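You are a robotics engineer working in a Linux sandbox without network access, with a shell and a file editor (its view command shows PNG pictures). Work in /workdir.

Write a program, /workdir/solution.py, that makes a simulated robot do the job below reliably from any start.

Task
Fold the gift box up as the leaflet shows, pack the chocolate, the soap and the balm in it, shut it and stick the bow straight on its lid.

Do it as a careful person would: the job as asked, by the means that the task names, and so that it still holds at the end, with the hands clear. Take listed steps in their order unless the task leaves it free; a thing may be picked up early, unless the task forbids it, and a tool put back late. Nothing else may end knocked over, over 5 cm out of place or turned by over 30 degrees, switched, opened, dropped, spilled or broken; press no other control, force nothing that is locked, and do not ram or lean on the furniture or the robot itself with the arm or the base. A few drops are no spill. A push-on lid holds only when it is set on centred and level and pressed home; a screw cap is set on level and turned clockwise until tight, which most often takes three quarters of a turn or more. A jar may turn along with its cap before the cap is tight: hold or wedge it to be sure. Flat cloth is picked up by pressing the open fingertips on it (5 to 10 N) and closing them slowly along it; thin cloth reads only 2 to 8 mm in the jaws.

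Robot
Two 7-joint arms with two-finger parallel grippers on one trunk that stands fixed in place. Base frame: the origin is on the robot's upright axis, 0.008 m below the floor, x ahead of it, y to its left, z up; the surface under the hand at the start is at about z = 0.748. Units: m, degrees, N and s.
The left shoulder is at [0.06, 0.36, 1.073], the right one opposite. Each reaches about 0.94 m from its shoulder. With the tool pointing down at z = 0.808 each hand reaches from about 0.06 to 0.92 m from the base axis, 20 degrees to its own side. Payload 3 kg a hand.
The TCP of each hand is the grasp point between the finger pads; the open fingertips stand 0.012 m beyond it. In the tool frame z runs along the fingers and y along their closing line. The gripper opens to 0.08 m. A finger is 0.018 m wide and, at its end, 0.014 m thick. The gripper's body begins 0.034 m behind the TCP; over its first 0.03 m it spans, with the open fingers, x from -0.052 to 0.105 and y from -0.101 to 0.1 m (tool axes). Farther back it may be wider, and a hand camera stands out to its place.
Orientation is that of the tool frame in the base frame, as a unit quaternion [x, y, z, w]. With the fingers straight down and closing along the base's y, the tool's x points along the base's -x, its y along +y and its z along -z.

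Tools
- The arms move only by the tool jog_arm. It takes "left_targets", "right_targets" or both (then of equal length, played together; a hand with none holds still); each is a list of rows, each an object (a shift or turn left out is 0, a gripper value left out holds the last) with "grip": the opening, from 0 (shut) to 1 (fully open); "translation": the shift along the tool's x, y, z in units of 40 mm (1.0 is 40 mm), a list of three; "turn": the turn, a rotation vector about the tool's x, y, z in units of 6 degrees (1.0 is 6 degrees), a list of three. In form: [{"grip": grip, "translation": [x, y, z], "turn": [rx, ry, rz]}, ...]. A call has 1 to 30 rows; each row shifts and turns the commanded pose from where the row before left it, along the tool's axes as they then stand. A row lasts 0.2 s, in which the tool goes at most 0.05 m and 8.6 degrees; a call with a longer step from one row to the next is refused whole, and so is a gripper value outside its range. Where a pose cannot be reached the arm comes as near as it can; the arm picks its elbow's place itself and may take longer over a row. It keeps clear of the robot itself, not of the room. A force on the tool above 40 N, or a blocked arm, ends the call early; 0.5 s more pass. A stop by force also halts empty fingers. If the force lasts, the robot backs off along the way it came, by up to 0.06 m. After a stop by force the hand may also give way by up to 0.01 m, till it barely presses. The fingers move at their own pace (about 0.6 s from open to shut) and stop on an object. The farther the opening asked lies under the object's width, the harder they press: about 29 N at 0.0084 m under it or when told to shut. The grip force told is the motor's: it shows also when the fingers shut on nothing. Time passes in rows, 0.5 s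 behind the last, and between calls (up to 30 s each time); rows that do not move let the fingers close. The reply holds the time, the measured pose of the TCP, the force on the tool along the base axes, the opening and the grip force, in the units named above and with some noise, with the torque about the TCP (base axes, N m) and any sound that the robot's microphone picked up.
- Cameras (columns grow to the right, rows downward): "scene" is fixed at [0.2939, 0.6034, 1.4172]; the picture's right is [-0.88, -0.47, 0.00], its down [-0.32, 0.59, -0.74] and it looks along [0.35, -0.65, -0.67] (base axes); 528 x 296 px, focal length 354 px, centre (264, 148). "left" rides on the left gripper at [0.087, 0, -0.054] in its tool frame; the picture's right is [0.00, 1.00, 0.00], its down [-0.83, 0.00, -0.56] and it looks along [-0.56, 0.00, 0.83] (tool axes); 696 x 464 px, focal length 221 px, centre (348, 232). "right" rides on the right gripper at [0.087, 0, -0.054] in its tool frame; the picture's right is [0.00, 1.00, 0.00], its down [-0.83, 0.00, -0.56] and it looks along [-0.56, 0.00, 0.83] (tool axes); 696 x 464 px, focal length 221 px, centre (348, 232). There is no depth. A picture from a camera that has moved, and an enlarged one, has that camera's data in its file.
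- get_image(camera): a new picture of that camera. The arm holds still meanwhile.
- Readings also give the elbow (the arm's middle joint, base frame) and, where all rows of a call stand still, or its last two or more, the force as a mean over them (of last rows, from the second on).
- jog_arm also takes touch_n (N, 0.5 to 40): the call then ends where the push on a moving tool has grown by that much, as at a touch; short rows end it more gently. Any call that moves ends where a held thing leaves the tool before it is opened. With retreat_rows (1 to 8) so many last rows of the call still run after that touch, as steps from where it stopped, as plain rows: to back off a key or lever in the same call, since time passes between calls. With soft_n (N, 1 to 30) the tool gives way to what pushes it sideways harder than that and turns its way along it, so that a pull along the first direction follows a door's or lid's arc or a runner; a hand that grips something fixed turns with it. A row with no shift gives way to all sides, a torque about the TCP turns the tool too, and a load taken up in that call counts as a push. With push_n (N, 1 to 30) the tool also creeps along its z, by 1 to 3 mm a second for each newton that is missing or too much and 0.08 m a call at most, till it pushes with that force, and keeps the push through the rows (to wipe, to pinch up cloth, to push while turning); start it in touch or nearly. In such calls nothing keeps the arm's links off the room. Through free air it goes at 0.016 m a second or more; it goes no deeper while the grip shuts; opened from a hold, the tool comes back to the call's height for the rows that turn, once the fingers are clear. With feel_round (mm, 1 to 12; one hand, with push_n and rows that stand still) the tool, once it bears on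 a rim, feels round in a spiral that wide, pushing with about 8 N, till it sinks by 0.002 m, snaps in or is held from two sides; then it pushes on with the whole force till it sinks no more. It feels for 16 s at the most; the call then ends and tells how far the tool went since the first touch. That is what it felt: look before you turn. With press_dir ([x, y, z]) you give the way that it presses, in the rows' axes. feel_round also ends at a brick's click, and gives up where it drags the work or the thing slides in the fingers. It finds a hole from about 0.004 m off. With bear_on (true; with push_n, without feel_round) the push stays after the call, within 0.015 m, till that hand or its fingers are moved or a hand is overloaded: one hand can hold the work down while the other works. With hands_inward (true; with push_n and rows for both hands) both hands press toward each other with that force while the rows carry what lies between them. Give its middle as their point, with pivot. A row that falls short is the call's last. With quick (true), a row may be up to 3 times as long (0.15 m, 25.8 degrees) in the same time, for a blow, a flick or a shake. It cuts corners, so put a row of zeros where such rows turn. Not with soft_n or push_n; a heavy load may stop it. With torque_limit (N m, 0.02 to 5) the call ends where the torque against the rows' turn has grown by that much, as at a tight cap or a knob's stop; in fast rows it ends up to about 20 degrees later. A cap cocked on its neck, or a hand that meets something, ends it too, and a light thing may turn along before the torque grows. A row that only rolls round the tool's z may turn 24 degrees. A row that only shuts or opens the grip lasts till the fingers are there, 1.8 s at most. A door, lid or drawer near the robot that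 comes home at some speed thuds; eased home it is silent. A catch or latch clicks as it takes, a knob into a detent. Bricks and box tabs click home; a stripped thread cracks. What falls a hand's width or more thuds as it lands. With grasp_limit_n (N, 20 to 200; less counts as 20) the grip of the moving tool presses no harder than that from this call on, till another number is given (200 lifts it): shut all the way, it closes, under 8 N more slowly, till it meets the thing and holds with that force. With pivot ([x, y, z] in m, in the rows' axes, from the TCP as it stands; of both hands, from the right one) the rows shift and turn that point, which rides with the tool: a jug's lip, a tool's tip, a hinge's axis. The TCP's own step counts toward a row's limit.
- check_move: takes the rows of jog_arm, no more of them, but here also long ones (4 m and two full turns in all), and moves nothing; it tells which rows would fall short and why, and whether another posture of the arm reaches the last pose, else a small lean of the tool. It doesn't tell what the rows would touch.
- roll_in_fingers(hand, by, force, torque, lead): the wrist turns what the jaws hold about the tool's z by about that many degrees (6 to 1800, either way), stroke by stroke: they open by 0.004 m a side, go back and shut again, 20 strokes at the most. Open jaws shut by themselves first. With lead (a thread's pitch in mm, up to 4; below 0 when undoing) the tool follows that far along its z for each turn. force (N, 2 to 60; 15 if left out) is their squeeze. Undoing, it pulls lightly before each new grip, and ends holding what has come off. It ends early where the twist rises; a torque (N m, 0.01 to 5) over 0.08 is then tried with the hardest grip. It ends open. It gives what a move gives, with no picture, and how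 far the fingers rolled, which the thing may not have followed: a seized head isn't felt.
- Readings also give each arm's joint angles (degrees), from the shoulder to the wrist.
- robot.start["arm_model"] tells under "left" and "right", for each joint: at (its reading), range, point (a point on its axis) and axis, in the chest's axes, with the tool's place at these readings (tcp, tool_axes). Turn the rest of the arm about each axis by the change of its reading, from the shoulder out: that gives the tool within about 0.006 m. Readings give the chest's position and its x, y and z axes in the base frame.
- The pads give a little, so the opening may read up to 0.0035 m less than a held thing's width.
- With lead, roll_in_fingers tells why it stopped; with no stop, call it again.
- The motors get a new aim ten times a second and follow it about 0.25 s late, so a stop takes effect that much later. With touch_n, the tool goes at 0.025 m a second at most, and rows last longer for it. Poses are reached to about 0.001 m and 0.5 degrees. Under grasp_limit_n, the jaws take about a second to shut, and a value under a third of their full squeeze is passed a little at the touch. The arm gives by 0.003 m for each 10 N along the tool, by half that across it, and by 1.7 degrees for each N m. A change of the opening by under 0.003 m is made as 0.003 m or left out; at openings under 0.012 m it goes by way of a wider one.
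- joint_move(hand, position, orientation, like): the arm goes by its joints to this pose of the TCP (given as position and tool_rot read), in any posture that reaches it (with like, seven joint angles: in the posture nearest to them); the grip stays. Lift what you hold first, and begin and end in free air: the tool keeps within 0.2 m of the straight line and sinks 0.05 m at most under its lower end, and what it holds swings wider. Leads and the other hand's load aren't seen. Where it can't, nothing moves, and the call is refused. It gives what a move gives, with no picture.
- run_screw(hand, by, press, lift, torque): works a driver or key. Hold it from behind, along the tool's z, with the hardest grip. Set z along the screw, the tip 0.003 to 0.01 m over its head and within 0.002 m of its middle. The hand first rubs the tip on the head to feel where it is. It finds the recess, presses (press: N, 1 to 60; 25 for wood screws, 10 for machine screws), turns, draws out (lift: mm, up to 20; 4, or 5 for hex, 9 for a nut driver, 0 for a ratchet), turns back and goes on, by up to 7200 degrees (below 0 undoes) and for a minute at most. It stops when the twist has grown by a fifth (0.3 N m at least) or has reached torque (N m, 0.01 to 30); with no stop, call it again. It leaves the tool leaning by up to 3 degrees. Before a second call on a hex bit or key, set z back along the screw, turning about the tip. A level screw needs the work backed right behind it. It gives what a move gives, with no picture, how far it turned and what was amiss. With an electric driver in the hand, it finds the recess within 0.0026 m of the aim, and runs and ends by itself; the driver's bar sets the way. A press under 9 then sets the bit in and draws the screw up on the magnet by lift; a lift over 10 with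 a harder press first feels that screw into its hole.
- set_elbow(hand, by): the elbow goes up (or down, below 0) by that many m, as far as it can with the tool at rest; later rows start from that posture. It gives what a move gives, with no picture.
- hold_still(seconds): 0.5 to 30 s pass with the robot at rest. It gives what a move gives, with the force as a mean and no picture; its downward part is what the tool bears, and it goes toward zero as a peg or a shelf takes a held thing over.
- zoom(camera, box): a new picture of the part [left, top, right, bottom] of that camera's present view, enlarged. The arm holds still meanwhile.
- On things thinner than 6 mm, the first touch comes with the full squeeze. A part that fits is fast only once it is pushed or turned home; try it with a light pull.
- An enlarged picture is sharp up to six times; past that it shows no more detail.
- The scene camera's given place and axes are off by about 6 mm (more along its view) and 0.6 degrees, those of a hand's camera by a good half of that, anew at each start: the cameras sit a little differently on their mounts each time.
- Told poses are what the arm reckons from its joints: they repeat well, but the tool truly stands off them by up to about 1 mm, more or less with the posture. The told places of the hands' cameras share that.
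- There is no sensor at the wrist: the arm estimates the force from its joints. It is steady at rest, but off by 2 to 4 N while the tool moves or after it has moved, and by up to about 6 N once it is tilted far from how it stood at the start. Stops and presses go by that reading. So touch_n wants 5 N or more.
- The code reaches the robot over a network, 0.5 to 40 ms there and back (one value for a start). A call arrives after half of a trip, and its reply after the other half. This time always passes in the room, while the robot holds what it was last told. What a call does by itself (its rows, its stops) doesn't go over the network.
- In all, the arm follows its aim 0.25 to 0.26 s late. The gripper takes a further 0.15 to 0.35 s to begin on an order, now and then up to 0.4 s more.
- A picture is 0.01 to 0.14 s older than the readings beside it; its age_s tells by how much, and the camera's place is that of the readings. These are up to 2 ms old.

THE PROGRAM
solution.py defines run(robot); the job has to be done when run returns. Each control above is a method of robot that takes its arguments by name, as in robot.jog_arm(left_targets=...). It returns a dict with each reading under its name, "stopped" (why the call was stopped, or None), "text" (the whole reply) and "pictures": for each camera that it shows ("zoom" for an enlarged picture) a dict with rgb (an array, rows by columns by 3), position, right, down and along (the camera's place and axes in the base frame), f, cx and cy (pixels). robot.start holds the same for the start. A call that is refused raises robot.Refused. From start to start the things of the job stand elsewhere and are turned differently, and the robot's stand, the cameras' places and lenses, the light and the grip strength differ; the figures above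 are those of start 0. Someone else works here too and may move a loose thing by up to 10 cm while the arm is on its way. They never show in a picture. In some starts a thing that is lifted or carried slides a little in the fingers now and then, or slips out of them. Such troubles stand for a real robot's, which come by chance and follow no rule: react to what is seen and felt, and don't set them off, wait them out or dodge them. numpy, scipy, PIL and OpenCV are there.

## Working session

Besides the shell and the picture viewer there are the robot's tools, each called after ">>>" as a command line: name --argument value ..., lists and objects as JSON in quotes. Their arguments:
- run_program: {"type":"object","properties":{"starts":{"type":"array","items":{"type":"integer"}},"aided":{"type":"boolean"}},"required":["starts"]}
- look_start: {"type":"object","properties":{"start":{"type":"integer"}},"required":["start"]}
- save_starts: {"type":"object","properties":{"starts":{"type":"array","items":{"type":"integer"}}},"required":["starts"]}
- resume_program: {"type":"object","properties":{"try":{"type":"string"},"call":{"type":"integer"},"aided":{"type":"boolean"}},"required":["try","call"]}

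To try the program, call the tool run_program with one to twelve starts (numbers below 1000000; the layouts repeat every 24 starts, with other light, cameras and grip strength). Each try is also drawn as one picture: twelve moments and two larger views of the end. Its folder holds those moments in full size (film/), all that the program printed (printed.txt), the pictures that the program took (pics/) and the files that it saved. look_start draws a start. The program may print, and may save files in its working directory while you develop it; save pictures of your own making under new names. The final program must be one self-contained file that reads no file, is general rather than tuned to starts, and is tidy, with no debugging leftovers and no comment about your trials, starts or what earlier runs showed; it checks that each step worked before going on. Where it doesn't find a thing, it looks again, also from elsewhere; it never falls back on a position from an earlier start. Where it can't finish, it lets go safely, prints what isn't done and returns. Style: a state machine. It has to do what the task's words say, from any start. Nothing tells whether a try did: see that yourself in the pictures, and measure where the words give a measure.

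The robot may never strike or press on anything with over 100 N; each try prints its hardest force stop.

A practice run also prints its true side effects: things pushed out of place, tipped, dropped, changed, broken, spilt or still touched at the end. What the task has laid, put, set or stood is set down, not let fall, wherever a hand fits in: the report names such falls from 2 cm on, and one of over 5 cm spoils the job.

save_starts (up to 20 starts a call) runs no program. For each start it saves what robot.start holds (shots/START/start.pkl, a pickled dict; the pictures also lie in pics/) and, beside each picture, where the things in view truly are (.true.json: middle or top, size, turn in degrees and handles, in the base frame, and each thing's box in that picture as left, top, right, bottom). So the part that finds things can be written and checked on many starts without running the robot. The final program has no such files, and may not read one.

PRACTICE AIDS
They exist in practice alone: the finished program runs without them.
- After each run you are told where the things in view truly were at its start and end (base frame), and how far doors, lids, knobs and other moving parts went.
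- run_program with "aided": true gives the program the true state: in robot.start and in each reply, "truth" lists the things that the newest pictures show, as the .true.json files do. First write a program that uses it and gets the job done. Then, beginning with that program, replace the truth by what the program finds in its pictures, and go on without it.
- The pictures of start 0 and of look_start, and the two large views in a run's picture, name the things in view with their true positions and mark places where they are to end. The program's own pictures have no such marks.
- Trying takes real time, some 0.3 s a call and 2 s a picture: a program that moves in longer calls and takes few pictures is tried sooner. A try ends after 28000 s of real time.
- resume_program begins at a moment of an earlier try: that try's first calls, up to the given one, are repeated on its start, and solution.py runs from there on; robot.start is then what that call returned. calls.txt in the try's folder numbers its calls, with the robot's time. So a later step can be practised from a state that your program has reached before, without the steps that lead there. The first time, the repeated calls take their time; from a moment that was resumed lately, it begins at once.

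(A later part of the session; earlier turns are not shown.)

>>> run_program --starts '[74,63,77,80,81,82,83,84,85,86,88,89]' --aided true

```text
start 74: the program ran to its end; ended at 707 s after 462 calls; force stops 0; side effects: none; picture: runs/069_start74/film.png
truly, at the start (base frame, m): gift box middle [0.564, 0.258, 0.742], turned -102.0 degrees; chocolate middle [0.559, -0.088, 0.757], turned -95.0 degrees; gift box inside top [0.568, 0.257, 0.743], turned -102.0 degrees; soap middle [0.551, -0.001, 0.758], turned -95.0 degrees; balm middle [0.646, -0.009, 0.757], turned -95.0 degrees; bow middle [0.715, -0.088, 0.76], turned -95.0 degrees; gift box left outer wall middle [0.588, 0.372, 0.742], turned to -0.0 degrees (shut 90.0, open 0.0); gift box left back ear middle [0.669, 0.346, 0.742], turned to 0.0 degrees (shut 90.0, open 0.0); gift box left wall top middle [0.595, 0.403, 0.742], turned to 0.0 degrees (shut 90.0, open 0.0); gift box left inner wall middle [0.602, 0.434, 0.742], turned to 0.0 degrees (shut 90.0, open 0.0); gift box back wall middle [0.648, 0.24, 0.742], turned to -0.0 degrees (shut 90.0, open 0.0); gift box left front ear middle [0.504, 0.382, 0.742], turned to -0.0 degrees (shut 90.0, open 0.0); gift box front wall middle [0.48, 0.276, 0.742], turned to 0.0 degrees (shut 90.0, open 0.0); gift box left lid wing middle [0.753, 0.32, 0.742], turned to 0.0 degrees (shut 90.0, open 0.0); gift box lid middle [0.731, 0.222, 0.742], turned to 0.0 degrees (shut 90.0, open 0.0); gift box right outer wall middle [0.54, 0.145, 0.742], turned to -0.0 degrees (shut 90.0, open 0.0)
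truly, at the end (base frame, m): bow middle [0.569, 0.199, 0.812], turned -79.0 degrees; gift board middle [0.631, -0.047, 0.745], turned -96.0 degrees; gift box left wall top middle [0.548, 0.3, 0.802], turned to 90.6 degrees (shut 90.0, open 0.0); gift box right wall top middle [0.58, 0.136, 0.802], turned to 89.8 degrees (shut 90.0, open 0.0); gift box left outer wall middle [0.548, 0.303, 0.772], turned to 89.6 degrees (shut 90.0, open 0.0); gift box left lid wing middle [0.549, 0.295, 0.777], turned to 88.0 degrees (shut 90.0, open 0.0); gift box right outer wall middle [0.581, 0.134, 0.772], turned to 89.6 degrees (shut 90.0, open 0.0); gift box left inner wall middle [0.549, 0.298, 0.772], turned to 89.7 degrees (shut 90.0, open 0.0); gift box right lid wing middle [0.579, 0.141, 0.777], turned to 88.1 degrees (shut 90.0, open 0.0); gift box right inner wall middle [0.58, 0.138, 0.772], turned to 90.4 degrees (shut 90.0, open 0.0); gift box lid middle [0.565, 0.218, 0.8], turned to 91.5 degrees (shut 90.0, open 0.0); gift box front wall middle [0.509, 0.207, 0.771], turned to 89.4 degrees (shut 90.0, open 0.0); gift box tuck flap middle [0.511, 0.208, 0.771], turned to 88.1 degrees (shut 90.0, open 0.0); gift box back wall middle [0.619, 0.229, 0.772], turned to 90.7 degrees (shut 90.0, open 0.0)
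truly, parts that move: gift box left outer wall turns from 90 (shut) to 0 (open) degrees: -0 at the start, -1.6 to 90.4 on the way, 89.6 at the end; gift box left back ear turns from 90 (shut) to 0 (open) degrees: 0 at the start, -1.1 to 150.1 on the way, 89.5 at the end; gift box left wall top turns from 90 (shut) to 0 (open) degrees: 0 at the start, 0 to 103.1 on the way, 90.6 at the end; gift box left inner wall turns from 90 (shut) to 0 (open) degrees: 0 at the start, 0 to 104 on the way, 89.7 at the end; gift box back wall turns from 90 (shut) to 0 (open) degrees: -0 at the start, -0.7 to 141.8 on the way, 90.7 at the end; gift box left front ear turns from 90 (shut) to 0 (open) degrees: -0 at the start, -0 to 137.2 on the way, 89.5 at the end; gift box front wall turns from 90 (shut) to 0 (open) degrees: 0 at the start, -4.3 to 90.4 on the way, 89.4 at the end; gift box left lid wing turns from 90 (shut) to 0 (open) degrees: 0 at the start, 0 to 109.6 on the way, 88 at the end
pack_gift: test drop
pick_gift: the chocolate is not in the hand
pack_gift: test drop
pick_gift: the soap is not in the hand

start 63: the program ran to its end; ended at 650 s after 409 calls; force stops 0; side effects: none; picture: runs/069_start63/film.png
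truly, at the start (base frame, m): gift box middle [0.627, 0.254, 0.737], turned -68.0 degrees; chocolate middle [0.611, -0.157, 0.752], turned -93.0 degrees; gift box inside top [0.631, 0.256, 0.738], turned -68.0 degrees; soap middle [0.601, -0.071, 0.753], turned -93.0 degrees; balm middle [0.696, -0.076, 0.753], turned -93.0 degrees; bow middle [0.767, -0.153, 0.756], turned -93.0 degrees; gift box left front ear middle [0.508, 0.322, 0.737], turned to -0.0 degrees (shut 90.0, open 0.0); gift board middle [0.683, -0.118, 0.74], turned -93.0 degrees; gift box front wall middle [0.548, 0.222, 0.737], turned to 0.0 degrees (shut 90.0, open 0.0); gift box left outer wall middle [0.583, 0.362, 0.737], turned to -0.0 degrees (shut 90.0, open 0.0); gift box left wall top middle [0.571, 0.391, 0.737], turned to 0.0 degrees (shut 90.0, open 0.0); gift box left inner wall middle [0.559, 0.421, 0.737], turned to 0.0 degrees (shut 90.0, open 0.0); gift box left back ear middle [0.664, 0.386, 0.737], turned to 0.0 degrees (shut 90.0, open 0.0); gift box right front ear middle [0.59, 0.122, 0.737], turned to -0.0 degrees (shut 90.0, open 0.0); gift box back wall middle [0.707, 0.287, 0.737], turned to -0.0 degrees (shut 90.0, open 0.0); gift box right outer wall middle [0.671, 0.147, 0.737], turned to -0.0 degrees (shut 90.0, open 0.0)
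truly, at the end (base frame, m): bow middle [0.555, 0.224, 0.808], turned -88.0 degrees; gift box left wall top middle [0.549, 0.325, 0.797], turned to 89.5 degrees (shut 90.0, open 0.0); gift box right wall top middle [0.557, 0.158, 0.797], turned to 90.4 degrees (shut 90.0, open 0.0); gift box left outer wall middle [0.549, 0.328, 0.767], turned to 89.6 degrees (shut 90.0, open 0.0); gift box left lid wing middle [0.549, 0.32, 0.773], turned to 88.2 degrees (shut 90.0, open 0.0); gift box left inner wall middle [0.549, 0.323, 0.768], turned to 90.6 degrees (shut 90.0, open 0.0); gift board middle [0.683, -0.118, 0.74], turned -93.0 degrees; gift box right outer wall middle [0.557, 0.156, 0.767], turned to 89.6 degrees (shut 90.0, open 0.0); gift box right lid wing middle [0.557, 0.163, 0.773], turned to 88.0 degrees (shut 90.0, open 0.0); gift box right inner wall middle [0.557, 0.16, 0.768], turned to 89.9 degrees (shut 90.0, open 0.0); gift box lid middle [0.553, 0.242, 0.795], turned to 91.5 degrees (shut 90.0, open 0.0); gift box front wall middle [0.497, 0.239, 0.767], turned to 89.4 degrees (shut 90.0, open 0.0); gift box back wall middle [0.609, 0.244, 0.767], turned to 90.7 degrees (shut 90.0, open 0.0)
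truly, parts that move: gift box left front ear turns from 90 (shut) to 0 (open) degrees: -0 at the start, -0 to 137 on the way, 89.5 at the end; gift box front wall turns from 90 (shut) to 0 (open) degrees: 0 at the start, -4.2 to 90 on the way, 89.4 at the end; gift box left outer wall turns from 90 (shut) to 0 (open) degrees: -0 at the start, -1.5 to 90.4 on the way, 89.6 at the end; gift box left wall top turns from 90 (shut) to 0 (open) degrees: 0 at the start, 0 to 103.6 on the way, 89.5 at the end; gift box left inner wall turns from 90 (shut) to 0 (open) degrees: 0 at the start, 0 to 103.7 on the way, 90.6 at the end; gift box left back ear turns from 90 (shut) to 0 (open) degrees: 0 at the start, -1.1 to 147.9 on the way, 89.5 at the end; gift box right front ear turns from 90 (shut) to 0 (open) degrees: -0 at the start, -0 to 137.3 on the way, 89.5 at the end; gift box back wall turns from 90 (shut) to 0 (open) degrees: -0 at the start, -0.7 to 142.2 on the way, 90.7 at the end
pack_gift: test drop
lay_bow: test drop

start 77: the program ran to its end; ended at 721 s after 450 calls; force stops 1, the hardest at 40 N; side effects: chocolate was let fall 4 cm into its place; soap was let fall 3 cm into its place; balm was let fall 4 cm into its place; picture: runs/069_start77/film.png
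truly, at the start (base frame, m): gift box middle [0.632, 0.195, 0.734], turned -72.0 degrees; chocolate middle [0.581, -0.19, 0.749], turned -80.0 degrees; gift box inside top [0.636, 0.196, 0.735], turned -72.0 degrees; soap middle [0.551, -0.108, 0.75], turned -80.0 degrees; balm middle [0.645, -0.092, 0.75], turned -80.0 degrees; bow middle [0.731, -0.152, 0.753], turned -80.0 degrees; gift box left outer wall middle [0.596, 0.305, 0.734], turned to -0.0 degrees (shut 90.0, open 0.0); gift box left wall top middle [0.586, 0.336, 0.734], turned to 0.0 degrees (shut 90.0, open 0.0); gift box left back ear middle [0.679, 0.324, 0.734], turned to 0.0 degrees (shut 90.0, open 0.0); gift box left inner wall middle [0.576, 0.366, 0.734], turned to 0.0 degrees (shut 90.0, open 0.0); gift box left front ear middle [0.518, 0.272, 0.734], turned to -0.0 degrees (shut 90.0, open 0.0); gift box back wall middle [0.714, 0.222, 0.734], turned to -0.0 degrees (shut 90.0, open 0.0); gift box front wall middle [0.551, 0.168, 0.734], turned to 0.0 degrees (shut 90.0, open 0.0); gift box left lid wing middle [0.765, 0.344, 0.734], turned to 0.0 degrees (shut 90.0, open 0.0); gift box lid middle [0.794, 0.248, 0.734], turned to -0.0 degrees (shut 90.0, open 0.0); gift box right outer wall middle [0.668, 0.085, 0.734], turned to -0.0 degrees (shut 90.0, open 0.0)
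truly, at the end (base frame, m): bow middle [0.556, 0.214, 0.804], turned -75.0 degrees; gift board middle [0.642, -0.135, 0.737], turned -80.0 degrees; gift box left wall top middle [0.532, 0.314, 0.794], turned to 91.8 degrees (shut 90.0, open 0.0); gift box right wall top middle [0.574, 0.152, 0.794], turned to 91.2 degrees (shut 90.0, open 0.0); gift box left outer wall middle [0.532, 0.316, 0.764], turned to 89.6 degrees (shut 90.0, open 0.0); gift box right outer wall middle [0.574, 0.15, 0.764], turned to 89.6 degrees (shut 90.0, open 0.0); gift box left lid wing middle [0.533, 0.309, 0.77], turned to 88.1 degrees (shut 90.0, open 0.0); gift box right lid wing middle [0.572, 0.157, 0.77], turned to 87.9 degrees (shut 90.0, open 0.0); gift box left inner wall middle [0.533, 0.312, 0.765], turned to 88.4 degrees (shut 90.0, open 0.0); gift box right inner wall middle [0.573, 0.154, 0.765], turned to 89.2 degrees (shut 90.0, open 0.0); gift box lid middle [0.553, 0.233, 0.792], turned to 91.5 degrees (shut 90.0, open 0.0); gift box front wall middle [0.498, 0.219, 0.764], turned to 89.3 degrees (shut 90.0, open 0.0); gift box tuck flap middle [0.501, 0.219, 0.763], turned to 88.0 degrees (shut 90.0, open 0.0); gift box back wall middle [0.607, 0.247, 0.764], turned to 90.7 degrees (shut 90.0, open 0.0)
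truly, parts that move: gift box left outer wall turns from 90 (shut) to 0 (open) degrees: -0 at the start, -1.4 to 90.4 on the way, 89.6 at the end; gift box left wall top turns from 90 (shut) to 0 (open) degrees: 0 at the start, 0 to 104 on the way, 91.8 at the end; gift box left back ear turns from 90 (shut) to 0 (open) degrees: 0 at the start, -1.1 to 147.1 on the way, 89.5 at the end; gift box left inner wall turns from 90 (shut) to 0 (open) degrees: 0 at the start, 0 to 107.4 on the way, 88.4 at the end; gift box left front ear turns from 90 (shut) to 0 (open) degrees: -0 at the start, -0 to 136.8 on the way, 89.5 at the end; gift box back wall turns from 90 (shut) to 0 (open) degrees: -0 at the start, -0.7 to 141.6 on the way, 90.7 at the end; gift box front wall turns from 90 (shut) to 0 (open) degrees: 0 at the start, -4.2 to 91.3 on the way, 89.3 at the end; gift box left lid wing turns from 90 (shut) to 0 (open) degrees: 0 at the start, -0.2 to 106.9 on the way, 88.1 at the end
pack_gift: test drop
pack_gift: test drop
shut_lid: the lid is not shut

start 80: the program ran to its end; ended at 592 s after 370 calls; force stops 0; side effects: chocolate bar was dropped, not set down; chocolate was let fall 8 cm into its place; picture: runs/069_start80/film.png
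truly, at the start (base frame, m): gift box middle [0.588, 0.176, 0.735], turned -76.0 degrees; chocolate middle [0.544, -0.227, 0.75], turned -113.0 degrees; gift box inside top [0.592, 0.177, 0.736], turned -76.0 degrees; soap middle [0.564, -0.142, 0.751], turned -113.0 degrees; balm middle [0.652, -0.179, 0.751], turned -113.0 degrees; bow middle [0.692, -0.276, 0.753], turned -113.0 degrees; gift box left outer wall middle [0.56, 0.289, 0.735], turned to -0.0 degrees (shut 90.0, open 0.0); gift box left wall top middle [0.553, 0.32, 0.735], turned to 0.0 degrees (shut 90.0, open 0.0); gift box left front ear middle [0.48, 0.261, 0.735], turned to -0.0 degrees (shut 90.0, open 0.0); gift box left back ear middle [0.644, 0.301, 0.735], turned to 0.0 degrees (shut 90.0, open 0.0); gift box front wall middle [0.505, 0.156, 0.735], turned to 0.0 degrees (shut 90.0, open 0.0); gift box back wall middle [0.672, 0.197, 0.735], turned to -0.0 degrees (shut 90.0, open 0.0); gift board middle [0.626, -0.215, 0.738], turned -113.0 degrees; gift box left inner wall middle [0.545, 0.351, 0.735], turned to 0.0 degrees (shut 90.0, open 0.0); gift box left lid wing middle [0.731, 0.314, 0.735], turned to 0.0 degrees (shut 90.0, open 0.0); gift box right outer wall middle [0.616, 0.063, 0.735], turned to -0.0 degrees (shut 90.0, open 0.0)
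truly, at the end (base frame, m): bow middle [0.56, 0.065, 0.805], turned -83.0 degrees; gift board middle [0.625, -0.216, 0.738], turned -113.0 degrees; gift box left wall top middle [0.548, 0.169, 0.795], turned to 91.0 degrees (shut 90.0, open 0.0); gift box right wall top middle [0.567, 0.003, 0.795], turned to 91.2 degrees (shut 90.0, open 0.0); gift box left outer wall middle [0.548, 0.171, 0.765], turned to 89.6 degrees (shut 90.0, open 0.0); gift box left lid wing middle [0.549, 0.163, 0.77], turned to 88.2 degrees (shut 90.0, open 0.0); gift box right outer wall middle [0.568, 0.0, 0.765], turned to 89.6 degrees (shut 90.0, open 0.0); gift box left inner wall middle [0.549, 0.167, 0.766], turned to 89.1 degrees (shut 90.0, open 0.0); gift box right lid wing middle [0.567, 0.008, 0.77], turned to 88.2 degrees (shut 90.0, open 0.0); gift box right inner wall middle [0.567, 0.005, 0.766], turned to 88.8 degrees (shut 90.0, open 0.0); gift box lid middle [0.558, 0.086, 0.793], turned to 91.5 degrees (shut 90.0, open 0.0); gift box front wall middle [0.502, 0.079, 0.765], turned to 89.8 degrees (shut 90.0, open 0.0); gift box tuck flap middle [0.504, 0.08, 0.764], turned to 88.1 degrees (shut 90.0, open 0.0); gift box back wall middle [0.613, 0.092, 0.765], turned to 90.7 degrees (shut 90.0, open 0.0)
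truly, parts that move: gift box left outer wall turns from 90 (shut) to 0 (open) degrees: -0 at the start, -1.4 to 90.4 on the way, 89.6 at the end; gift box left wall top turns from 90 (shut) to 0 (open) degrees: 0 at the start, -0.1 to 103.2 on the way, 91 at the end; gift box left front ear turns from 90 (shut) to 0 (open) degrees: -0 at the start, -0.1 to 137.5 on the way, 89.5 at the end; gift box left back ear turns from 90 (shut) to 0 (open) degrees: 0 at the start, -1.1 to 149.8 on the way, 89.5 at the end; gift box front wall turns from 90 (shut) to 0 (open) degrees: 0 at the start, -4.3 to 91.3 on the way, 89.8 at the end; gift box back wall turns from 90 (shut) to 0 (open) degrees: -0 at the start, -0.8 to 142 on the way, 90.7 at the end; gift box left inner wall turns from 90 (shut) to 0 (open) degrees: 0 at the start, 0 to 101.6 on the way, 89.1 at the end; gift box left lid wing turns from 90 (shut) to 0 (open) degrees: 0 at the start, -0.2 to 120.1 on the way, 88.2 at the end
pack_gift: test drop
shut_lid: the lid is not shut

start 81: the program ran to its end; ended at 566 s after 347 calls; force stops 0; side effects: none; picture: runs/069_start81/film.png
truly, at the start (base frame, m): gift box middle [0.591, 0.204, 0.743], turned -109.0 degrees; chocolate middle [0.548, -0.192, 0.758], turned -92.0 degrees; gift box inside top [0.594, 0.203, 0.744], turned -109.0 degrees; soap middle [0.536, -0.105, 0.759], turned -92.0 degrees; balm middle [0.631, -0.109, 0.759], turned -92.0 degrees; bow middle [0.703, -0.185, 0.762], turned -92.0 degrees; gift board middle [0.619, -0.152, 0.746], turned -92.0 degrees; gift box front wall middle [0.51, 0.232, 0.743], turned to 0.0 degrees (shut 90.0, open 0.0); gift box left outer wall middle [0.628, 0.314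, 0.743], turned to -0.0 degrees (shut 90.0, open 0.0); gift box left front ear middle [0.545, 0.334, 0.743], turned to -0.0 degrees (shut 90.0, open 0.0); gift box left wall top middle [0.638, 0.345, 0.743], turned to 0.0 degrees (shut 90.0, open 0.0); gift box back wall middle [0.672, 0.177, 0.743], turned to -0.0 degrees (shut 90.0, open 0.0); gift box left back ear middle [0.705, 0.28, 0.743], turned to 0.0 degrees (shut 90.0, open 0.0); gift box left inner wall middle [0.648, 0.375, 0.743], turned to 0.0 degrees (shut 90.0, open 0.0); gift box right front ear middle [0.476, 0.129, 0.743], turned to -0.0 degrees (shut 90.0, open 0.0); gift box right outer wall middle [0.554, 0.094, 0.743], turned to -0.0 degrees (shut 90.0, open 0.0)
truly, at the end (base frame, m): bow middle [0.562, 0.084, 0.814], turned -87.0 degrees; gift board middle [0.619, -0.152, 0.746], turned -92.0 degrees; gift box right wall top middle [0.567, 0.02, 0.803], turned to 89.1 degrees (shut 90.0, open 0.0); gift box left wall top middle [0.556, 0.187, 0.803], turned to 91.4 degrees (shut 90.0, open 0.0); gift box right outer wall middle [0.567, 0.017, 0.774], turned to 89.6 degrees (shut 90.0, open 0.0); gift box left outer wall middle [0.556, 0.189, 0.774], turned to 89.6 degrees (shut 90.0, open 0.0); gift box right lid wing middle [0.566, 0.025, 0.779], turned to 88.4 degrees (shut 90.0, open 0.0); gift box left lid wing middle [0.556, 0.181, 0.779], turned to 88.1 degrees (shut 90.0, open 0.0); gift box right inner wall middle [0.567, 0.022, 0.774], turned to 90.8 degrees (shut 90.0, open 0.0); gift box left inner wall middle [0.556, 0.184, 0.774], turned to 88.7 degrees (shut 90.0, open 0.0); gift box lid middle [0.562, 0.103, 0.801], turned to 91.5 degrees (shut 90.0, open 0.0); gift box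 front wall middle [0.505, 0.1, 0.773], turned to 89.4 degrees (shut 90.0, open 0.0); gift box tuck flap middle [0.508, 0.1, 0.772], turned to 88.1 degrees (shut 90.0, open 0.0)
truly, parts that move: gift box front wall turns from 90 (shut) to 0 (open) degrees: 0 at the start, -3.7 to 90.4 on the way, 89.4 at the end; gift box left outer wall turns from 90 (shut) to 0 (open) degrees: -0 at the start, -1.2 to 90.4 on the way, 89.6 at the end; gift box left front ear turns from 90 (shut) to 0 (open) degrees: -0 at the start, -0 to 137.9 on the way, 89.5 at the end; gift box left wall top turns from 90 (shut) to 0 (open) degrees: 0 at the start, 0 to 104 on the way, 91.4 at the end; gift box back wall turns from 90 (shut) to 0 (open) degrees: -0 at the start, -1.1 to 140.8 on the way, 90.7 at the end; gift box left back ear turns from 90 (shut) to 0 (open) degrees: 0 at the start, -1.2 to 148.6 on the way, 89.5 at the end; gift box left inner wall turns from 90 (shut) to 0 (open) degrees: 0 at the start, 0 to 106.6 on the way, 88.7 at the end; gift box right front ear turns from 90 (shut) to 0 (open) degrees: -0 at the start, -0 to 137.7 on the way, 89.5 at the end
pick_gift: the balm is not in the hand

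start 82: the program ran to its end; ended at 579 s after 349 calls; force stops 0; side effects: none; picture: runs/069_start82/film.png
truly, at the start (base frame, m): gift box middle [0.603, 0.24, 0.742], turned -92.0 degrees; chocolate middle [0.561, -0.175, 0.757], turned -83.0 degrees; gift box inside top [0.607, 0.24, 0.743], turned -92.0 degrees; soap middle [0.536, -0.091, 0.758], turned -83.0 degrees; balm middle [0.63, -0.079, 0.757], turned -83.0 degrees; bow middle [0.714, -0.142, 0.76], turned -83.0 degrees; gift board middle [0.626, -0.123, 0.745], turned -83.0 degrees; gift box front wall middle [0.517, 0.243, 0.742], turned to 0.0 degrees (shut 90.0, open 0.0); gift box left front ear middle [0.522, 0.351, 0.742], turned to -0.0 degrees (shut 90.0, open 0.0); gift box right front ear middle [0.514, 0.135, 0.742], turned to -0.0 degrees (shut 90.0, open 0.0); gift box left outer wall middle [0.607, 0.356, 0.742], turned to -0.0 degrees (shut 90.0, open 0.0); gift box right outer wall middle [0.598, 0.124, 0.742], turned to -0.0 degrees (shut 90.0, open 0.0); gift box back wall middle [0.689, 0.237, 0.742], turned to -0.0 degrees (shut 90.0, open 0.0); gift box left wall top middle [0.608, 0.389, 0.742], turned to 0.0 degrees (shut 90.0, open 0.0); gift box right wall top middle [0.597, 0.092, 0.742], turned to 0.0 degrees (shut 90.0, open 0.0); gift box left back ear middle [0.691, 0.345, 0.742], turned to 0.0 degrees (shut 90.0, open 0.0)
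truly, at the end (base frame, m): bow middle [0.547, 0.215, 0.812], turned -89.0 degrees; gift board middle [0.625, -0.123, 0.745], turned -83.0 degrees; gift box left wall top middle [0.544, 0.318, 0.802], turned to 90.1 degrees (shut 90.0, open 0.0); gift box right wall top middle [0.55, 0.15, 0.802], turned to 90.6 degrees (shut 90.0, open 0.0); gift box left outer wall middle [0.544, 0.32, 0.772], turned to 89.6 degrees (shut 90.0, open 0.0); gift box right outer wall middle [0.55, 0.148, 0.772], turned to 89.6 degrees (shut 90.0, open 0.0); gift box left lid wing middle [0.544, 0.312, 0.777], turned to 88.1 degrees (shut 90.0, open 0.0); gift box right lid wing middle [0.55, 0.156, 0.777], turned to 88.1 degrees (shut 90.0, open 0.0); gift box left inner wall middle [0.544, 0.315, 0.772], turned to 90.0 degrees (shut 90.0, open 0.0); gift box right inner wall middle [0.55, 0.153, 0.772], turned to 89.6 degrees (shut 90.0, open 0.0); gift box lid middle [0.547, 0.234, 0.8], turned to 91.4 degrees (shut 90.0, open 0.0); gift box front wall middle [0.491, 0.232, 0.771], turned to 89.4 degrees (shut 90.0, open 0.0); gift box tuck flap middle [0.493, 0.232, 0.771], turned to 88.2 degrees (shut 90.0, open 0.0); gift box back wall middle [0.603, 0.236, 0.772], turned to 90.8 degrees (shut 90.0, open 0.0)
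truly, parts that move: gift box front wall turns from 90 (shut) to 0 (open) degrees: 0 at the start, -4.2 to 90.5 on the way, 89.4 at the end; gift box left front ear turns from 90 (shut) to 0 (open) degrees: -0 at the start, -0.1 to 137.5 on the way, 89.5 at the end; gift box right front ear turns from 90 (shut) to 0 (open) degrees: -0 at the start, -0 to 137.8 on the way, 89.5 at the end; gift box left outer wall turns from 90 (shut) to 0 (open) degrees: -0 at the start, -1.6 to 90.4 on the way, 89.6 at the end; gift box right outer wall turns from 90 (shut) to 0 (open) degrees: -0 at the start, -2.4 to 90.4 on the way, 89.6 at the end; gift box back wall turns from 90 (shut) to 0 (open) degrees: -0 at the start, -0.7 to 141.8 on the way, 90.8 at the end; gift box left wall top turns from 90 (shut) to 0 (open) degrees: 0 at the start, 0 to 103.8 on the way, 90.1 at the end; gift box right wall top turns from 90 (shut) to 0 (open) degrees: 0 at the start, 0 to 101.3 on the way, 90.6 at the end
pack_gift: test drop

start 83: the program ran to its end; ended at 774 s after 537 calls; force stops 0; side effects: none; picture: runs/069_start83/film.png
truly, at the start (base frame, m): gift box middle [0.657, 0.202, 0.733], turned -84.0 degrees; chocolate middle [0.65, -0.276, 0.748], turned -81.0 degrees; gift box inside top [0.661, 0.202, 0.734], turned -84.0 degrees; soap middle [0.621, -0.194, 0.749], turned -81.0 degrees; balm middle [0.715, -0.178, 0.749], turned -81.0 degrees; bow middle [0.801, -0.238, 0.752], turned -81.0 degrees; gift box left front ear middle [0.562, 0.301, 0.733], turned to -0.0 degrees (shut 90.0, open 0.0); gift board middle [0.712, -0.222, 0.736], turned -81.0 degrees; gift box front wall middle [0.572, 0.193, 0.733], turned to 0.0 degrees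 (shut 90.0, open 0.0); gift box left outer wall middle [0.645, 0.317, 0.733], turned to -0.0 degrees (shut 90.0, open 0.0); gift box left wall top middle [0.641, 0.349, 0.733], turned to 0.0 degrees (shut 90.0, open 0.0); gift box left inner wall middle [0.638, 0.381, 0.733], turned to 0.0 degrees (shut 90.0, open 0.0); gift box left back ear middle [0.73, 0.318, 0.733], turned to 0.0 degrees (shut 90.0, open 0.0); gift box back wall middle [0.742, 0.211, 0.733], turned to -0.0 degrees (shut 90.0, open 0.0); gift box right front ear middle [0.584, 0.086, 0.733], turned to -0.0 degrees (shut 90.0, open 0.0); gift box right outer wall middle [0.669, 0.086, 0.733], turned to -0.0 degrees (shut 90.0, open 0.0)
truly, at the end (base frame, m): bow middle [0.578, 0.076, 0.804], turned -88.0 degrees; gift box left wall top middle [0.57, 0.182, 0.794], turned to 89.6 degrees (shut 90.0, open 0.0); gift box right wall top middle [0.582, 0.015, 0.794], turned to 89.4 degrees (shut 90.0, open 0.0); gift board middle [0.711, -0.221, 0.736], turned -81.0 degrees; gift box left outer wall middle [0.57, 0.184, 0.764], turned to 89.6 degrees (shut 90.0, open 0.0); gift box left lid wing middle [0.571, 0.177, 0.769], turned to 88.1 degrees (shut 90.0, open 0.0); gift box left inner wall middle [0.571, 0.18, 0.764], turned to 90.5 degrees (shut 90.0, open 0.0); gift box right outer wall middle [0.582, 0.013, 0.764], turned to 89.6 degrees (shut 90.0, open 0.0); gift box right lid wing middle [0.581, 0.02, 0.769], turned to 87.9 degrees (shut 90.0, open 0.0); gift box right inner wall middle [0.582, 0.017, 0.764], turned to 91.0 degrees (shut 90.0, open 0.0); gift box lid middle [0.577, 0.099, 0.791], turned to 91.5 degrees (shut 90.0, open 0.0); gift box front wall middle [0.52, 0.095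, 0.763], turned to 89.4 degrees (shut 90.0, open 0.0); gift box tuck flap middle [0.522, 0.095, 0.762], turned to 88.1 degrees (shut 90.0, open 0.0); gift box back wall middle [0.632, 0.102, 0.764], turned to 90.7 degrees (shut 90.0, open 0.0)
truly, parts that move: gift box left front ear turns from 90 (shut) to 0 (open) degrees: -0 at the start, -0 to 137.3 on the way, 89.5 at the end; gift box front wall turns from 90 (shut) to 0 (open) degrees: 0 at the start, -3.6 to 90.4 on the way, 89.4 at the end; gift box left outer wall turns from 90 (shut) to 0 (open) degrees: -0 at the start, -1.5 to 90.4 on the way, 89.6 at the end; gift box left wall top turns from 90 (shut) to 0 (open) degrees: 0 at the start, 0 to 103.1 on the way, 89.6 at the end; gift box left inner wall turns from 90 (shut) to 0 (open) degrees: 0 at the start, 0 to 105.6 on the way, 90.5 at the end; gift box left back ear turns from 90 (shut) to 0 (open) degrees: 0 at the start, -1.1 to 147.5 on the way, 89.5 at the end; gift box back wall turns from 90 (shut) to 0 (open) degrees: -0 at the start, -1.1 to 141.5 on the way, 90.7 at the end; gift box right front ear turns from 90 (shut) to 0 (open) degrees: -0 at the start, -0 to 136.9 on the way, 89.5 at the end
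pick_gift: the fingers met something beside the chocolate
pack_gift: test drop
pick_gift: the soap is not in the hand
pick_gift: the soap is not in the hand
pack_gift: test drop
seek_gift: the balm is nowhere to be seen
lay_bow: test drop
pick_gift: the bow is not in the hand
pick_gift: the bow is not in the hand

start 84: the program ran to its end; ended at 639 s after 404 calls; force stops 0; side effects: balm tin was dropped, not set down; balm was let fall 5 cm into its place; picture: runs/069_start84/film.png
truly, at the start (base frame, m): gift box middle [0.595, 0.128, 0.75], turned -102.0 degrees; chocolate middle [0.609, -0.24, 0.765], turned -87.0 degrees; gift box inside top [0.599, 0.127, 0.751], turned -102.0 degrees; soap middle [0.589, -0.155, 0.766], turned -87.0 degrees; balm middle [0.684, -0.15, 0.766], turned -87.0 degrees; bow middle [0.763, -0.218, 0.769], turned -87.0 degrees; gift box front wall middle [0.511, 0.146, 0.75], turned to 0.0 degrees (shut 90.0, open 0.0); gift box left outer wall middle [0.619, 0.242, 0.75], turned to -0.0 degrees (shut 90.0, open 0.0); gift box back wall middle [0.679, 0.11, 0.75], turned to -0.0 degrees (shut 90.0, open 0.0); gift box left front ear middle [0.534, 0.251, 0.75], turned to -0.0 degrees (shut 90.0, open 0.0); gift box left back ear middle [0.7, 0.217, 0.75], turned to 0.0 degrees (shut 90.0, open 0.0); gift box left wall top middle [0.625, 0.273, 0.75], turned to 0.0 degrees (shut 90.0, open 0.0); gift box right outer wall middle [0.571, 0.015, 0.75], turned to -0.0 degrees (shut 90.0, open 0.0); gift board middle [0.676, -0.193, 0.753], turned -87.0 degrees; gift box right front ear middle [0.49, 0.04, 0.75], turned to -0.0 degrees (shut 90.0, open 0.0); gift box left inner wall middle [0.632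, 0.304, 0.75], turned to 0.0 degrees (shut 90.0, open 0.0)
truly, at the end (base frame, m): balm middle [0.559, 0.047, 0.772], turned -48.0 degrees; bow middle [0.552, 0.153, 0.821], turned -88.0 degrees; gift box right wall top middle [0.554, 0.089, 0.811], turned to 90.2 degrees (shut 90.0, open 0.0); gift box left wall top middle [0.552, 0.256, 0.811], turned to 90.2 degrees (shut 90.0, open 0.0); gift board middle [0.673, -0.189, 0.753], turned -87.0 degrees; gift box right outer wall middle [0.554, 0.087, 0.781], turned to 89.6 degrees (shut 90.0, open 0.0); gift box left outer wall middle [0.552, 0.259, 0.781], turned to 89.6 degrees (shut 90.0, open 0.0); gift box right lid wing middle [0.553, 0.094, 0.786], turned to 88.0 degrees (shut 90.0, open 0.0); gift box left lid wing middle [0.552, 0.251, 0.786], turned to 88.2 degrees (shut 90.0, open 0.0); gift box right inner wall middle [0.554, 0.091, 0.781], turned to 90.1 degrees (shut 90.0, open 0.0); gift box left inner wall middle [0.552, 0.254, 0.781], turned to 89.9 degrees (shut 90.0, open 0.0); gift box lid middle [0.553, 0.173, 0.808], turned to 91.5 degrees (shut 90.0, open 0.0); gift box front wall middle [0.496, 0.172, 0.78], turned to 89.3 degrees (shut 90.0, open 0.0); gift box tuck flap middle [0.499, 0.172, 0.779], turned to 88.1 degrees (shut 90.0, open 0.0); gift box back wall middle [0.608, 0.173, 0.781], turned to 90.7 degrees (shut 90.0, open 0.0)
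truly, parts that move: gift box front wall turns from 90 (shut) to 0 (open) degrees: 0 at the start, -4.2 to 90.4 on the way, 89.3 at the end; gift box left outer wall turns from 90 (shut) to 0 (open) degrees: -0 at the start, -1.8 to 90.4 on the way, 89.6 at the end; gift box back wall turns from 90 (shut) to 0 (open) degrees: -0 at the start, -0.7 to 142.6 on the way, 90.7 at the end; gift box left front ear turns from 90 (shut) to 0 (open) degrees: -0 at the start, -0 to 137.5 on the way, 89.5 at the end; gift box left back ear turns from 90 (shut) to 0 (open) degrees: 0 at the start, -1.2 to 149 on the way, 89.5 at the end; gift box left wall top turns from 90 (shut) to 0 (open) degrees: 0 at the start, 0 to 103.6 on the way, 90.2 at the end; gift box right outer wall turns from 90 (shut) to 0 (open) degrees: -0 at the start, -2.6 to 90.4 on the way, 89.6 at the end; gift box right front ear turns from 90 (shut) to 0 (open) degrees: -0 at the start, -0 to 137.8 on the way, 89.5 at the end
pack_gift: test drop
pack_gift: test drop
pack_gift: test drop

start 85: the program ran to its end; ended at 118 s after 96 calls; force stops 17, the hardest at 77 N; side effects: none; picture: runs/069_start85/film.png
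truly, at the start (base frame, m): gift box middle [0.629, 0.231, 0.738], turned -62.0 degrees; chocolate middle [0.596, -0.168, 0.753], turned -96.0 degrees; gift box inside top [0.633, 0.232, 0.739], turned -62.0 degrees; soap middle [0.591, -0.081, 0.754], turned -96.0 degrees; balm middle [0.685, -0.091, 0.753], turned -96.0 degrees; bow middle [0.752, -0.172, 0.756], turned -96.0 degrees; gift box left outer wall middle [0.575, 0.333, 0.738], turned to 0.0 degrees (shut 90.0, open 0.0); gift box left wall top middle [0.559, 0.361, 0.738], turned to -0.0 degrees (shut 90.0, open 0.0); gift box left back ear middle [0.653, 0.366, 0.738], turned to 0.0 degrees (shut 90.0, open 0.0); gift box back wall middle [0.705, 0.271, 0.738], turned to -0.0 degrees (shut 90.0, open 0.0); gift box left front ear middle [0.504, 0.286, 0.738], turned to 0.0 degrees (shut 90.0, open 0.0); gift box left inner wall middle [0.544, 0.389, 0.738], turned to 0.0 degrees (shut 90.0, open 0.0); gift box front wall middle [0.554, 0.19, 0.738], turned to 0.0 degrees (shut 90.0, open 0.0); gift board middle [0.671, -0.133, 0.741], turned -96.0 degrees; gift box left lid wing middle [0.734, 0.4, 0.738], turned to 0.0 degrees (shut 90.0, open 0.0); gift box lid middle [0.78, 0.311, 0.738], turned to 0.0 degrees (shut 90.0, open 0.0)
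truly, at the end (base frame, m): gift box middle [0.517, 0.237, 0.738], turned -94.0 degrees; chocolate middle [0.596, -0.168, 0.753], turned -96.0 degrees; gift box inside top [0.521, 0.237, 0.739], turned -94.0 degrees; soap middle [0.591, -0.081, 0.754], turned -96.0 degrees; balm middle [0.685, -0.091, 0.753], turned -96.0 degrees; bow middle [0.752, -0.172, 0.756], turned -96.0 degrees; gift box right inner wall middle [0.505, 0.057, 0.738], turned to 0.2 degrees (shut 90.0, open 0.0); gift box left inner wall middle [0.528, 0.417, 0.74], turned to 1.2 degrees (shut 90.0, open 0.0); gift box right wall top middle [0.508, 0.089, 0.738], turned to 0.0 degrees (shut 90.0, open 0.0); gift box left wall top middle [0.526, 0.385, 0.738], turned to 1.2 degrees (shut 90.0, open 0.0); gift box right outer wall middle [0.51, 0.121, 0.738], turned to 0.1 degrees (shut 90.0, open 0.0); gift box left outer wall middle [0.524, 0.353, 0.738], turned to 0.4 degrees (shut 90.0, open 0.0); gift box right front ear middle [0.426, 0.135, 0.736], turned to -1.0 degrees (shut 90.0, open 0.0); gift box left front ear middle [0.44, 0.35, 0.736], turned to -0.3 degrees (shut 90.0, open 0.0); gift box right back ear middle [0.594, 0.124, 0.738], turned to 0.5 degrees (shut 90.0, open 0.0); gift box left back ear middle [0.608, 0.339, 0.743], turned to 11.7 degrees (shut 90.0, open 0.0)
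truly, parts that move: gift box left outer wall turns from 90 (shut) to 0 (open) degrees: 0 at the start, 0 to 0.6 on the way, 0.4 at the end; gift box left wall top turns from 90 (shut) to 0 (open) degrees: -0 at the start, -0 to 1.2 on the way, 1.2 at the end; gift box left back ear turns from 90 (shut) to 0 (open) degrees: 0 at the start, 0 to 23.1 on the way, 11.7 at the end; gift box back wall turns from 90 (shut) to 0 (open) degrees: -0 at the start, -0.6 to -0 on the way, -0.5 at the end; gift box left front ear turns from 90 (shut) to 0 (open) degrees: 0 at the start, -0.3 to 0 on the way, -0.3 at the end; gift box left inner wall turns from 90 (shut) to 0 (open) degrees: 0 at the start, 0 to 1.2 on the way, 1.2 at the end; gift box front wall turns from 90 (shut) to 0 (open) degrees: 0 at the start, -1.2 to 0 on the way, -1.2 at the end; gift box left lid wing turns from 90 (shut) to 0 (open) degrees: 0 at the start, 0 to 1.3 on the way, 1.3 at the end
slide_blank: stopped in row 3 (left hand): the force on the tool passed its limit at 49 N
slide_blank: stopped in row 3 (right hand): the force on the tool passed its limit at 40 N
slide_blank: stopped in row 3 (right hand): the force on the tool passed its limit at 40 N
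slide_blank: stopped in row 3 (left hand): the force on the tool passed its limit at 77 N
Not done: fold the box, pack the chocolate, pack the soap, pack the balm, shut the lid, stick the bow on

start 86: the program ran to its end; ended at 707 s after 469 calls; force stops 0; side effects: none; picture: runs/069_start86/film.png
truly, at the start (base frame, m): gift box middle [0.644, 0.216, 0.748], turned -103.0 degrees; chocolate middle [0.62, -0.214, 0.763], turned -88.0 degrees; gift box inside top [0.648, 0.215, 0.749], turned -103.0 degrees; soap middle [0.603, -0.128, 0.764], turned -88.0 degrees; balm middle [0.698, -0.126, 0.764], turned -88.0 degrees; bow middle [0.775, -0.197, 0.767], turned -88.0 degrees; gift box front wall middle [0.56, 0.234, 0.748], turned to 0.0 degrees (shut 90.0, open 0.0); gift box right front ear middle [0.538, 0.129, 0.748], turned to -0.0 degrees (shut 90.0, open 0.0); gift box left front ear middle [0.585, 0.34, 0.748], turned to -0.0 degrees (shut 90.0, open 0.0); gift board middle [0.689, -0.169, 0.751], turned -88.0 degrees; gift box right outer wall middle [0.619, 0.103, 0.748], turned to -0.0 degrees (shut 90.0, open 0.0); gift box left outer wall middle [0.669, 0.329, 0.748], turned to -0.0 degrees (shut 90.0, open 0.0); gift box right wall top middle [0.612, 0.071, 0.748], turned to 0.0 degrees (shut 90.0, open 0.0); gift box left wall top middle [0.676, 0.361, 0.748], turned to 0.0 degrees (shut 90.0, open 0.0); gift box right inner wall middle [0.605, 0.04, 0.748], turned to 0.0 degrees (shut 90.0, open 0.0); gift box back wall middle [0.728, 0.197, 0.748], turned to -0.0 degrees (shut 90.0, open 0.0)
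truly, at the end (base frame, m): bow middle [0.578, 0.097, 0.819], turned -99.0 degrees; gift board middle [0.688, -0.168, 0.751], turned -88.0 degrees; gift box left wall top middle [0.568, 0.198, 0.808], turned to 90.5 degrees (shut 90.0, open 0.0); gift box right wall top middle [0.585, 0.032, 0.808], turned to 91.2 degrees (shut 90.0, open 0.0); gift box left outer wall middle [0.567, 0.201, 0.779], turned to 89.6 degrees (shut 90.0, open 0.0); gift box left lid wing middle [0.568, 0.193, 0.784], turned to 88.1 degrees (shut 90.0, open 0.0); gift box right outer wall middle [0.585, 0.03, 0.779], turned to 89.6 degrees (shut 90.0, open 0.0); gift box left inner wall middle [0.568, 0.196, 0.779], turned to 89.6 degrees (shut 90.0, open 0.0); gift box right inner wall middle [0.585, 0.034, 0.779], turned to 88.7 degrees (shut 90.0, open 0.0); gift box lid middle [0.577, 0.115, 0.806], turned to 91.5 degrees (shut 90.0, open 0.0); gift box front wall middle [0.52, 0.109, 0.778], turned to 89.4 degrees (shut 90.0, open 0.0)
truly, parts that move: gift box front wall turns from 90 (shut) to 0 (open) degrees: 0 at the start, -4.2 to 90.3 on the way, 89.4 at the end; gift box right front ear turns from 90 (shut) to 0 (open) degrees: -0 at the start, -0 to 137.9 on the way, 89.5 at the end; gift box left front ear turns from 90 (shut) to 0 (open) degrees: -0 at the start, -0 to 138 on the way, 89.5 at the end; gift box right outer wall turns from 90 (shut) to 0 (open) degrees: -0 at the start, -1.9 to 90.4 on the way, 89.6 at the end; gift box left outer wall turns from 90 (shut) to 0 (open) degrees: -0 at the start, -1.6 to 90.4 on the way, 89.6 at the end; gift box right wall top turns from 90 (shut) to 0 (open) degrees: 0 at the start, 0 to 100.6 on the way, 91.2 at the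 end; gift box left wall top turns from 90 (shut) to 0 (open) degrees: 0 at the start, 0 to 103 on the way, 90.5 at the end; gift box right inner wall turns from 90 (shut) to 0 (open) degrees: 0 at the start, 0 to 105.8 on the way, 88.7 at the end
lay_bow: test drop
Not done: stick the bow on

start 88: the program ran to its end; ended at 590 s after 370 calls; force stops 2, the hardest at 40 N; side effects: none; picture: runs/069_start88/film.png
truly, at the start (base frame, m): gift box middle [0.619, 0.119, 0.734], turned -118.0 degrees; chocolate middle [0.594, -0.252, 0.749], turned -94.0 degrees; gift box inside top [0.622, 0.118, 0.735], turned -118.0 degrees; soap middle [0.584, -0.165, 0.75], turned -94.0 degrees; balm middle [0.679, -0.172, 0.749], turned -94.0 degrees; bow middle [0.749, -0.25, 0.752], turned -94.0 degrees; gift box left outer wall middle [0.673, 0.222, 0.734], turned to -0.0 degrees (shut 90.0, open 0.0); gift box left wall top middle [0.688, 0.251, 0.734], turned to 0.0 degrees (shut 90.0, open 0.0); gift box left front ear middle [0.595, 0.254, 0.734], turned to -0.0 degrees (shut 90.0, open 0.0); gift box left inner wall middle [0.703, 0.279, 0.734], turned to 0.0 degrees (shut 90.0, open 0.0); gift box left back ear middle [0.744, 0.176, 0.734], turned to 0.0 degrees (shut 90.0, open 0.0); gift box front wall middle [0.543, 0.159, 0.734], turned to 0.0 degrees (shut 90.0, open 0.0); gift box back wall middle [0.695, 0.079, 0.734], turned to -0.0 degrees (shut 90.0, open 0.0); gift board middle [0.666, -0.214, 0.737], turned -94.0 degrees; gift box left lid wing middle [0.818, 0.128, 0.734], turned to 0.0 degrees (shut 90.0, open 0.0); gift box lid middle [0.77, 0.04, 0.734], turned to 0.0 degrees (shut 90.0, open 0.0)
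truly, at the end (base frame, m): bow middle [0.571, 0.081, 0.804], turned -89.0 degrees; gift board middle [0.666, -0.214, 0.737], turned -94.0 degrees; gift box left wall top middle [0.569, 0.185, 0.794], turned to 89.9 degrees (shut 90.0, open 0.0); gift box right wall top middle [0.573, 0.018, 0.794], turned to 91.6 degrees (shut 90.0, open 0.0); gift box left outer wall middle [0.569, 0.187, 0.764], turned to 89.6 degrees (shut 90.0, open 0.0); gift box right outer wall middle [0.573, 0.015, 0.764], turned to 89.6 degrees (shut 90.0, open 0.0); gift box left lid wing middle [0.569, 0.179, 0.769], turned to 88.2 degrees (shut 90.0, open 0.0); gift box right lid wing middle [0.573, 0.023, 0.769], turned to 88.0 degrees (shut 90.0, open 0.0); gift box left inner wall middle [0.569, 0.182, 0.764], turned to 90.3 degrees (shut 90.0, open 0.0); gift box right inner wall middle [0.573, 0.02, 0.764], turned to 88.7 degrees (shut 90.0, open 0.0); gift box lid middle [0.572, 0.101, 0.792], turned to 91.5 degrees (shut 90.0, open 0.0); gift box front wall middle [0.515, 0.1, 0.763], turned to 89.3 degrees (shut 90.0, open 0.0); gift box tuck flap middle [0.517, 0.1, 0.763], turned to 88.0 degrees (shut 90.0, open 0.0); gift box back wall middle [0.627, 0.102, 0.764], turned to 90.7 degrees (shut 90.0, open 0.0)
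truly, parts that move: gift box left outer wall turns from 90 (shut) to 0 (open) degrees: -0 at the start, -1.6 to 90.4 on the way, 89.6 at the end; gift box left wall top turns from 90 (shut) to 0 (open) degrees: 0 at the start, 0 to 102.8 on the way, 89.9 at the end; gift box left front ear turns from 90 (shut) to 0 (open) degrees: -0 at the start, -0.1 to 137.4 on the way, 89.5 at the end; gift box left inner wall turns from 90 (shut) to 0 (open) degrees: 0 at the start, 0 to 103.4 on the way, 90.3 at the end; gift box left back ear turns from 90 (shut) to 0 (open) degrees: 0 at the start, -1.1 to 147.8 on the way, 89.5 at the end; gift box front wall turns from 90 (shut) to 0 (open) degrees: 0 at the start, -4.2 to 90.1 on the way, 89.3 at the end; gift box back wall turns from 90 (shut) to 0 (open) degrees: -0 at the start, -0.8 to 142 on the way, 90.7 at the end; gift box left lid wing turns from 90 (shut) to 0 (open) degrees: 0 at the start, -0.3 to 128.3 on the way, 88.2 at the end
pack_gift: test drop

start 89: the program ran to its end; ended at 566 s after 348 calls; force stops 0; side effects: none; picture: runs/069_start89/film.png
truly, at the start (base frame, m): gift box middle [0.584, 0.095, 0.739], turned -75.0 degrees; chocolate middle [0.595, -0.252, 0.754], turned -85.0 degrees; gift box inside top [0.588, 0.096, 0.74], turned -75.0 degrees; soap middle [0.573, -0.167, 0.755], turned -85.0 degrees; balm middle [0.668, -0.159, 0.754], turned -85.0 degrees; bow middle [0.749, -0.226, 0.757], turned -85.0 degrees; gift box left outer wall middle [0.554, 0.207, 0.739], turned to -0.0 degrees (shut 90.0, open 0.0); gift box left front ear middle [0.474, 0.178, 0.739], turned to -0.0 degrees (shut 90.0, open 0.0); gift box left wall top middle [0.546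, 0.238, 0.739], turned to 0.0 degrees (shut 90.0, open 0.0); gift box left inner wall middle [0.537, 0.269, 0.739], turned to 0.0 degrees (shut 90.0, open 0.0); gift box front wall middle [0.501, 0.073, 0.739], turned to 0.0 degrees (shut 90.0, open 0.0); gift box left back ear middle [0.637, 0.221, 0.739], turned to 0.0 degrees (shut 90.0, open 0.0); gift box back wall middle [0.667, 0.117, 0.739], turned to -0.0 degrees (shut 90.0, open 0.0); gift box left lid wing middle [0.725, 0.236, 0.739], turned to 0.0 degrees (shut 90.0, open 0.0); gift box right outer wall middle [0.614, -0.017, 0.739], turned to -0.0 degrees (shut 90.0, open 0.0); gift box right front ear middle [0.53, -0.031, 0.739], turned to -0.0 degrees (shut 90.0, open 0.0)
truly, at the end (base frame, m): bow middle [0.561, 0.113, 0.809], turned -88.0 degrees; gift board middle [0.661, -0.203, 0.742], turned -85.0 degrees; gift box right wall top middle [0.564, 0.049, 0.799], turned to 90.5 degrees (shut 90.0, open 0.0); gift box left wall top middle [0.556, 0.216, 0.799], turned to 90.9 degrees (shut 90.0, open 0.0); gift box right outer wall middle [0.564, 0.046, 0.769], turned to 89.6 degrees (shut 90.0, open 0.0); gift box left outer wall middle [0.556, 0.218, 0.769], turned to 89.6 degrees (shut 90.0, open 0.0); gift box right lid wing middle [0.564, 0.054, 0.774], turned to 88.0 degrees (shut 90.0, open 0.0); gift box right inner wall middle [0.564, 0.051, 0.769], turned to 89.8 degrees (shut 90.0, open 0.0); gift box left lid wing middle [0.556, 0.21, 0.774], turned to 88.2 degrees (shut 90.0, open 0.0); gift box left inner wall middle [0.556, 0.214, 0.769], turned to 89.2 degrees (shut 90.0, open 0.0); gift box lid middle [0.56, 0.132, 0.797], turned to 91.5 degrees (shut 90.0, open 0.0); gift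 box front wall middle [0.504, 0.13, 0.769], turned to 89.4 degrees (shut 90.0, open 0.0); gift box tuck flap middle [0.506, 0.13, 0.768], turned to 88.1 degrees (shut 90.0, open 0.0); gift box back wall middle [0.616, 0.135, 0.769], turned to 90.7 degrees (shut 90.0, open 0.0)
truly, parts that move: gift box left outer wall turns from 90 (shut) to 0 (open) degrees: -0 at the start, -1.6 to 90.4 on the way, 89.6 at the end; gift box left front ear turns from 90 (shut) to 0 (open) degrees: -0 at the start, -0 to 136.6 on the way, 89.5 at the end; gift box left wall top turns from 90 (shut) to 0 (open) degrees: 0 at the start, 0 to 103.6 on the way, 90.9 at the end; gift box left inner wall turns from 90 (shut) to 0 (open) degrees: 0 at the start, 0 to 103.3 on the way, 89.2 at the end; gift box front wall turns from 90 (shut) to 0 (open) degrees: 0 at the start, -4.2 to 90.1 on the way, 89.4 at the end; gift box left back ear turns from 90 (shut) to 0 (open) degrees: 0 at the start, -1.2 to 148.8 on the way, 89.5 at the end; gift box back wall turns from 90 (shut) to 0 (open) degrees: -0 at the start, -1.2 to 142.5 on the way, 90.7 at the end; gift box left lid wing turns from 90 (shut) to 0 (open) degrees: 0 at the start, -0.1 to 111.7 on the way, 88.2 at the end
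pack_gift: test drop
```

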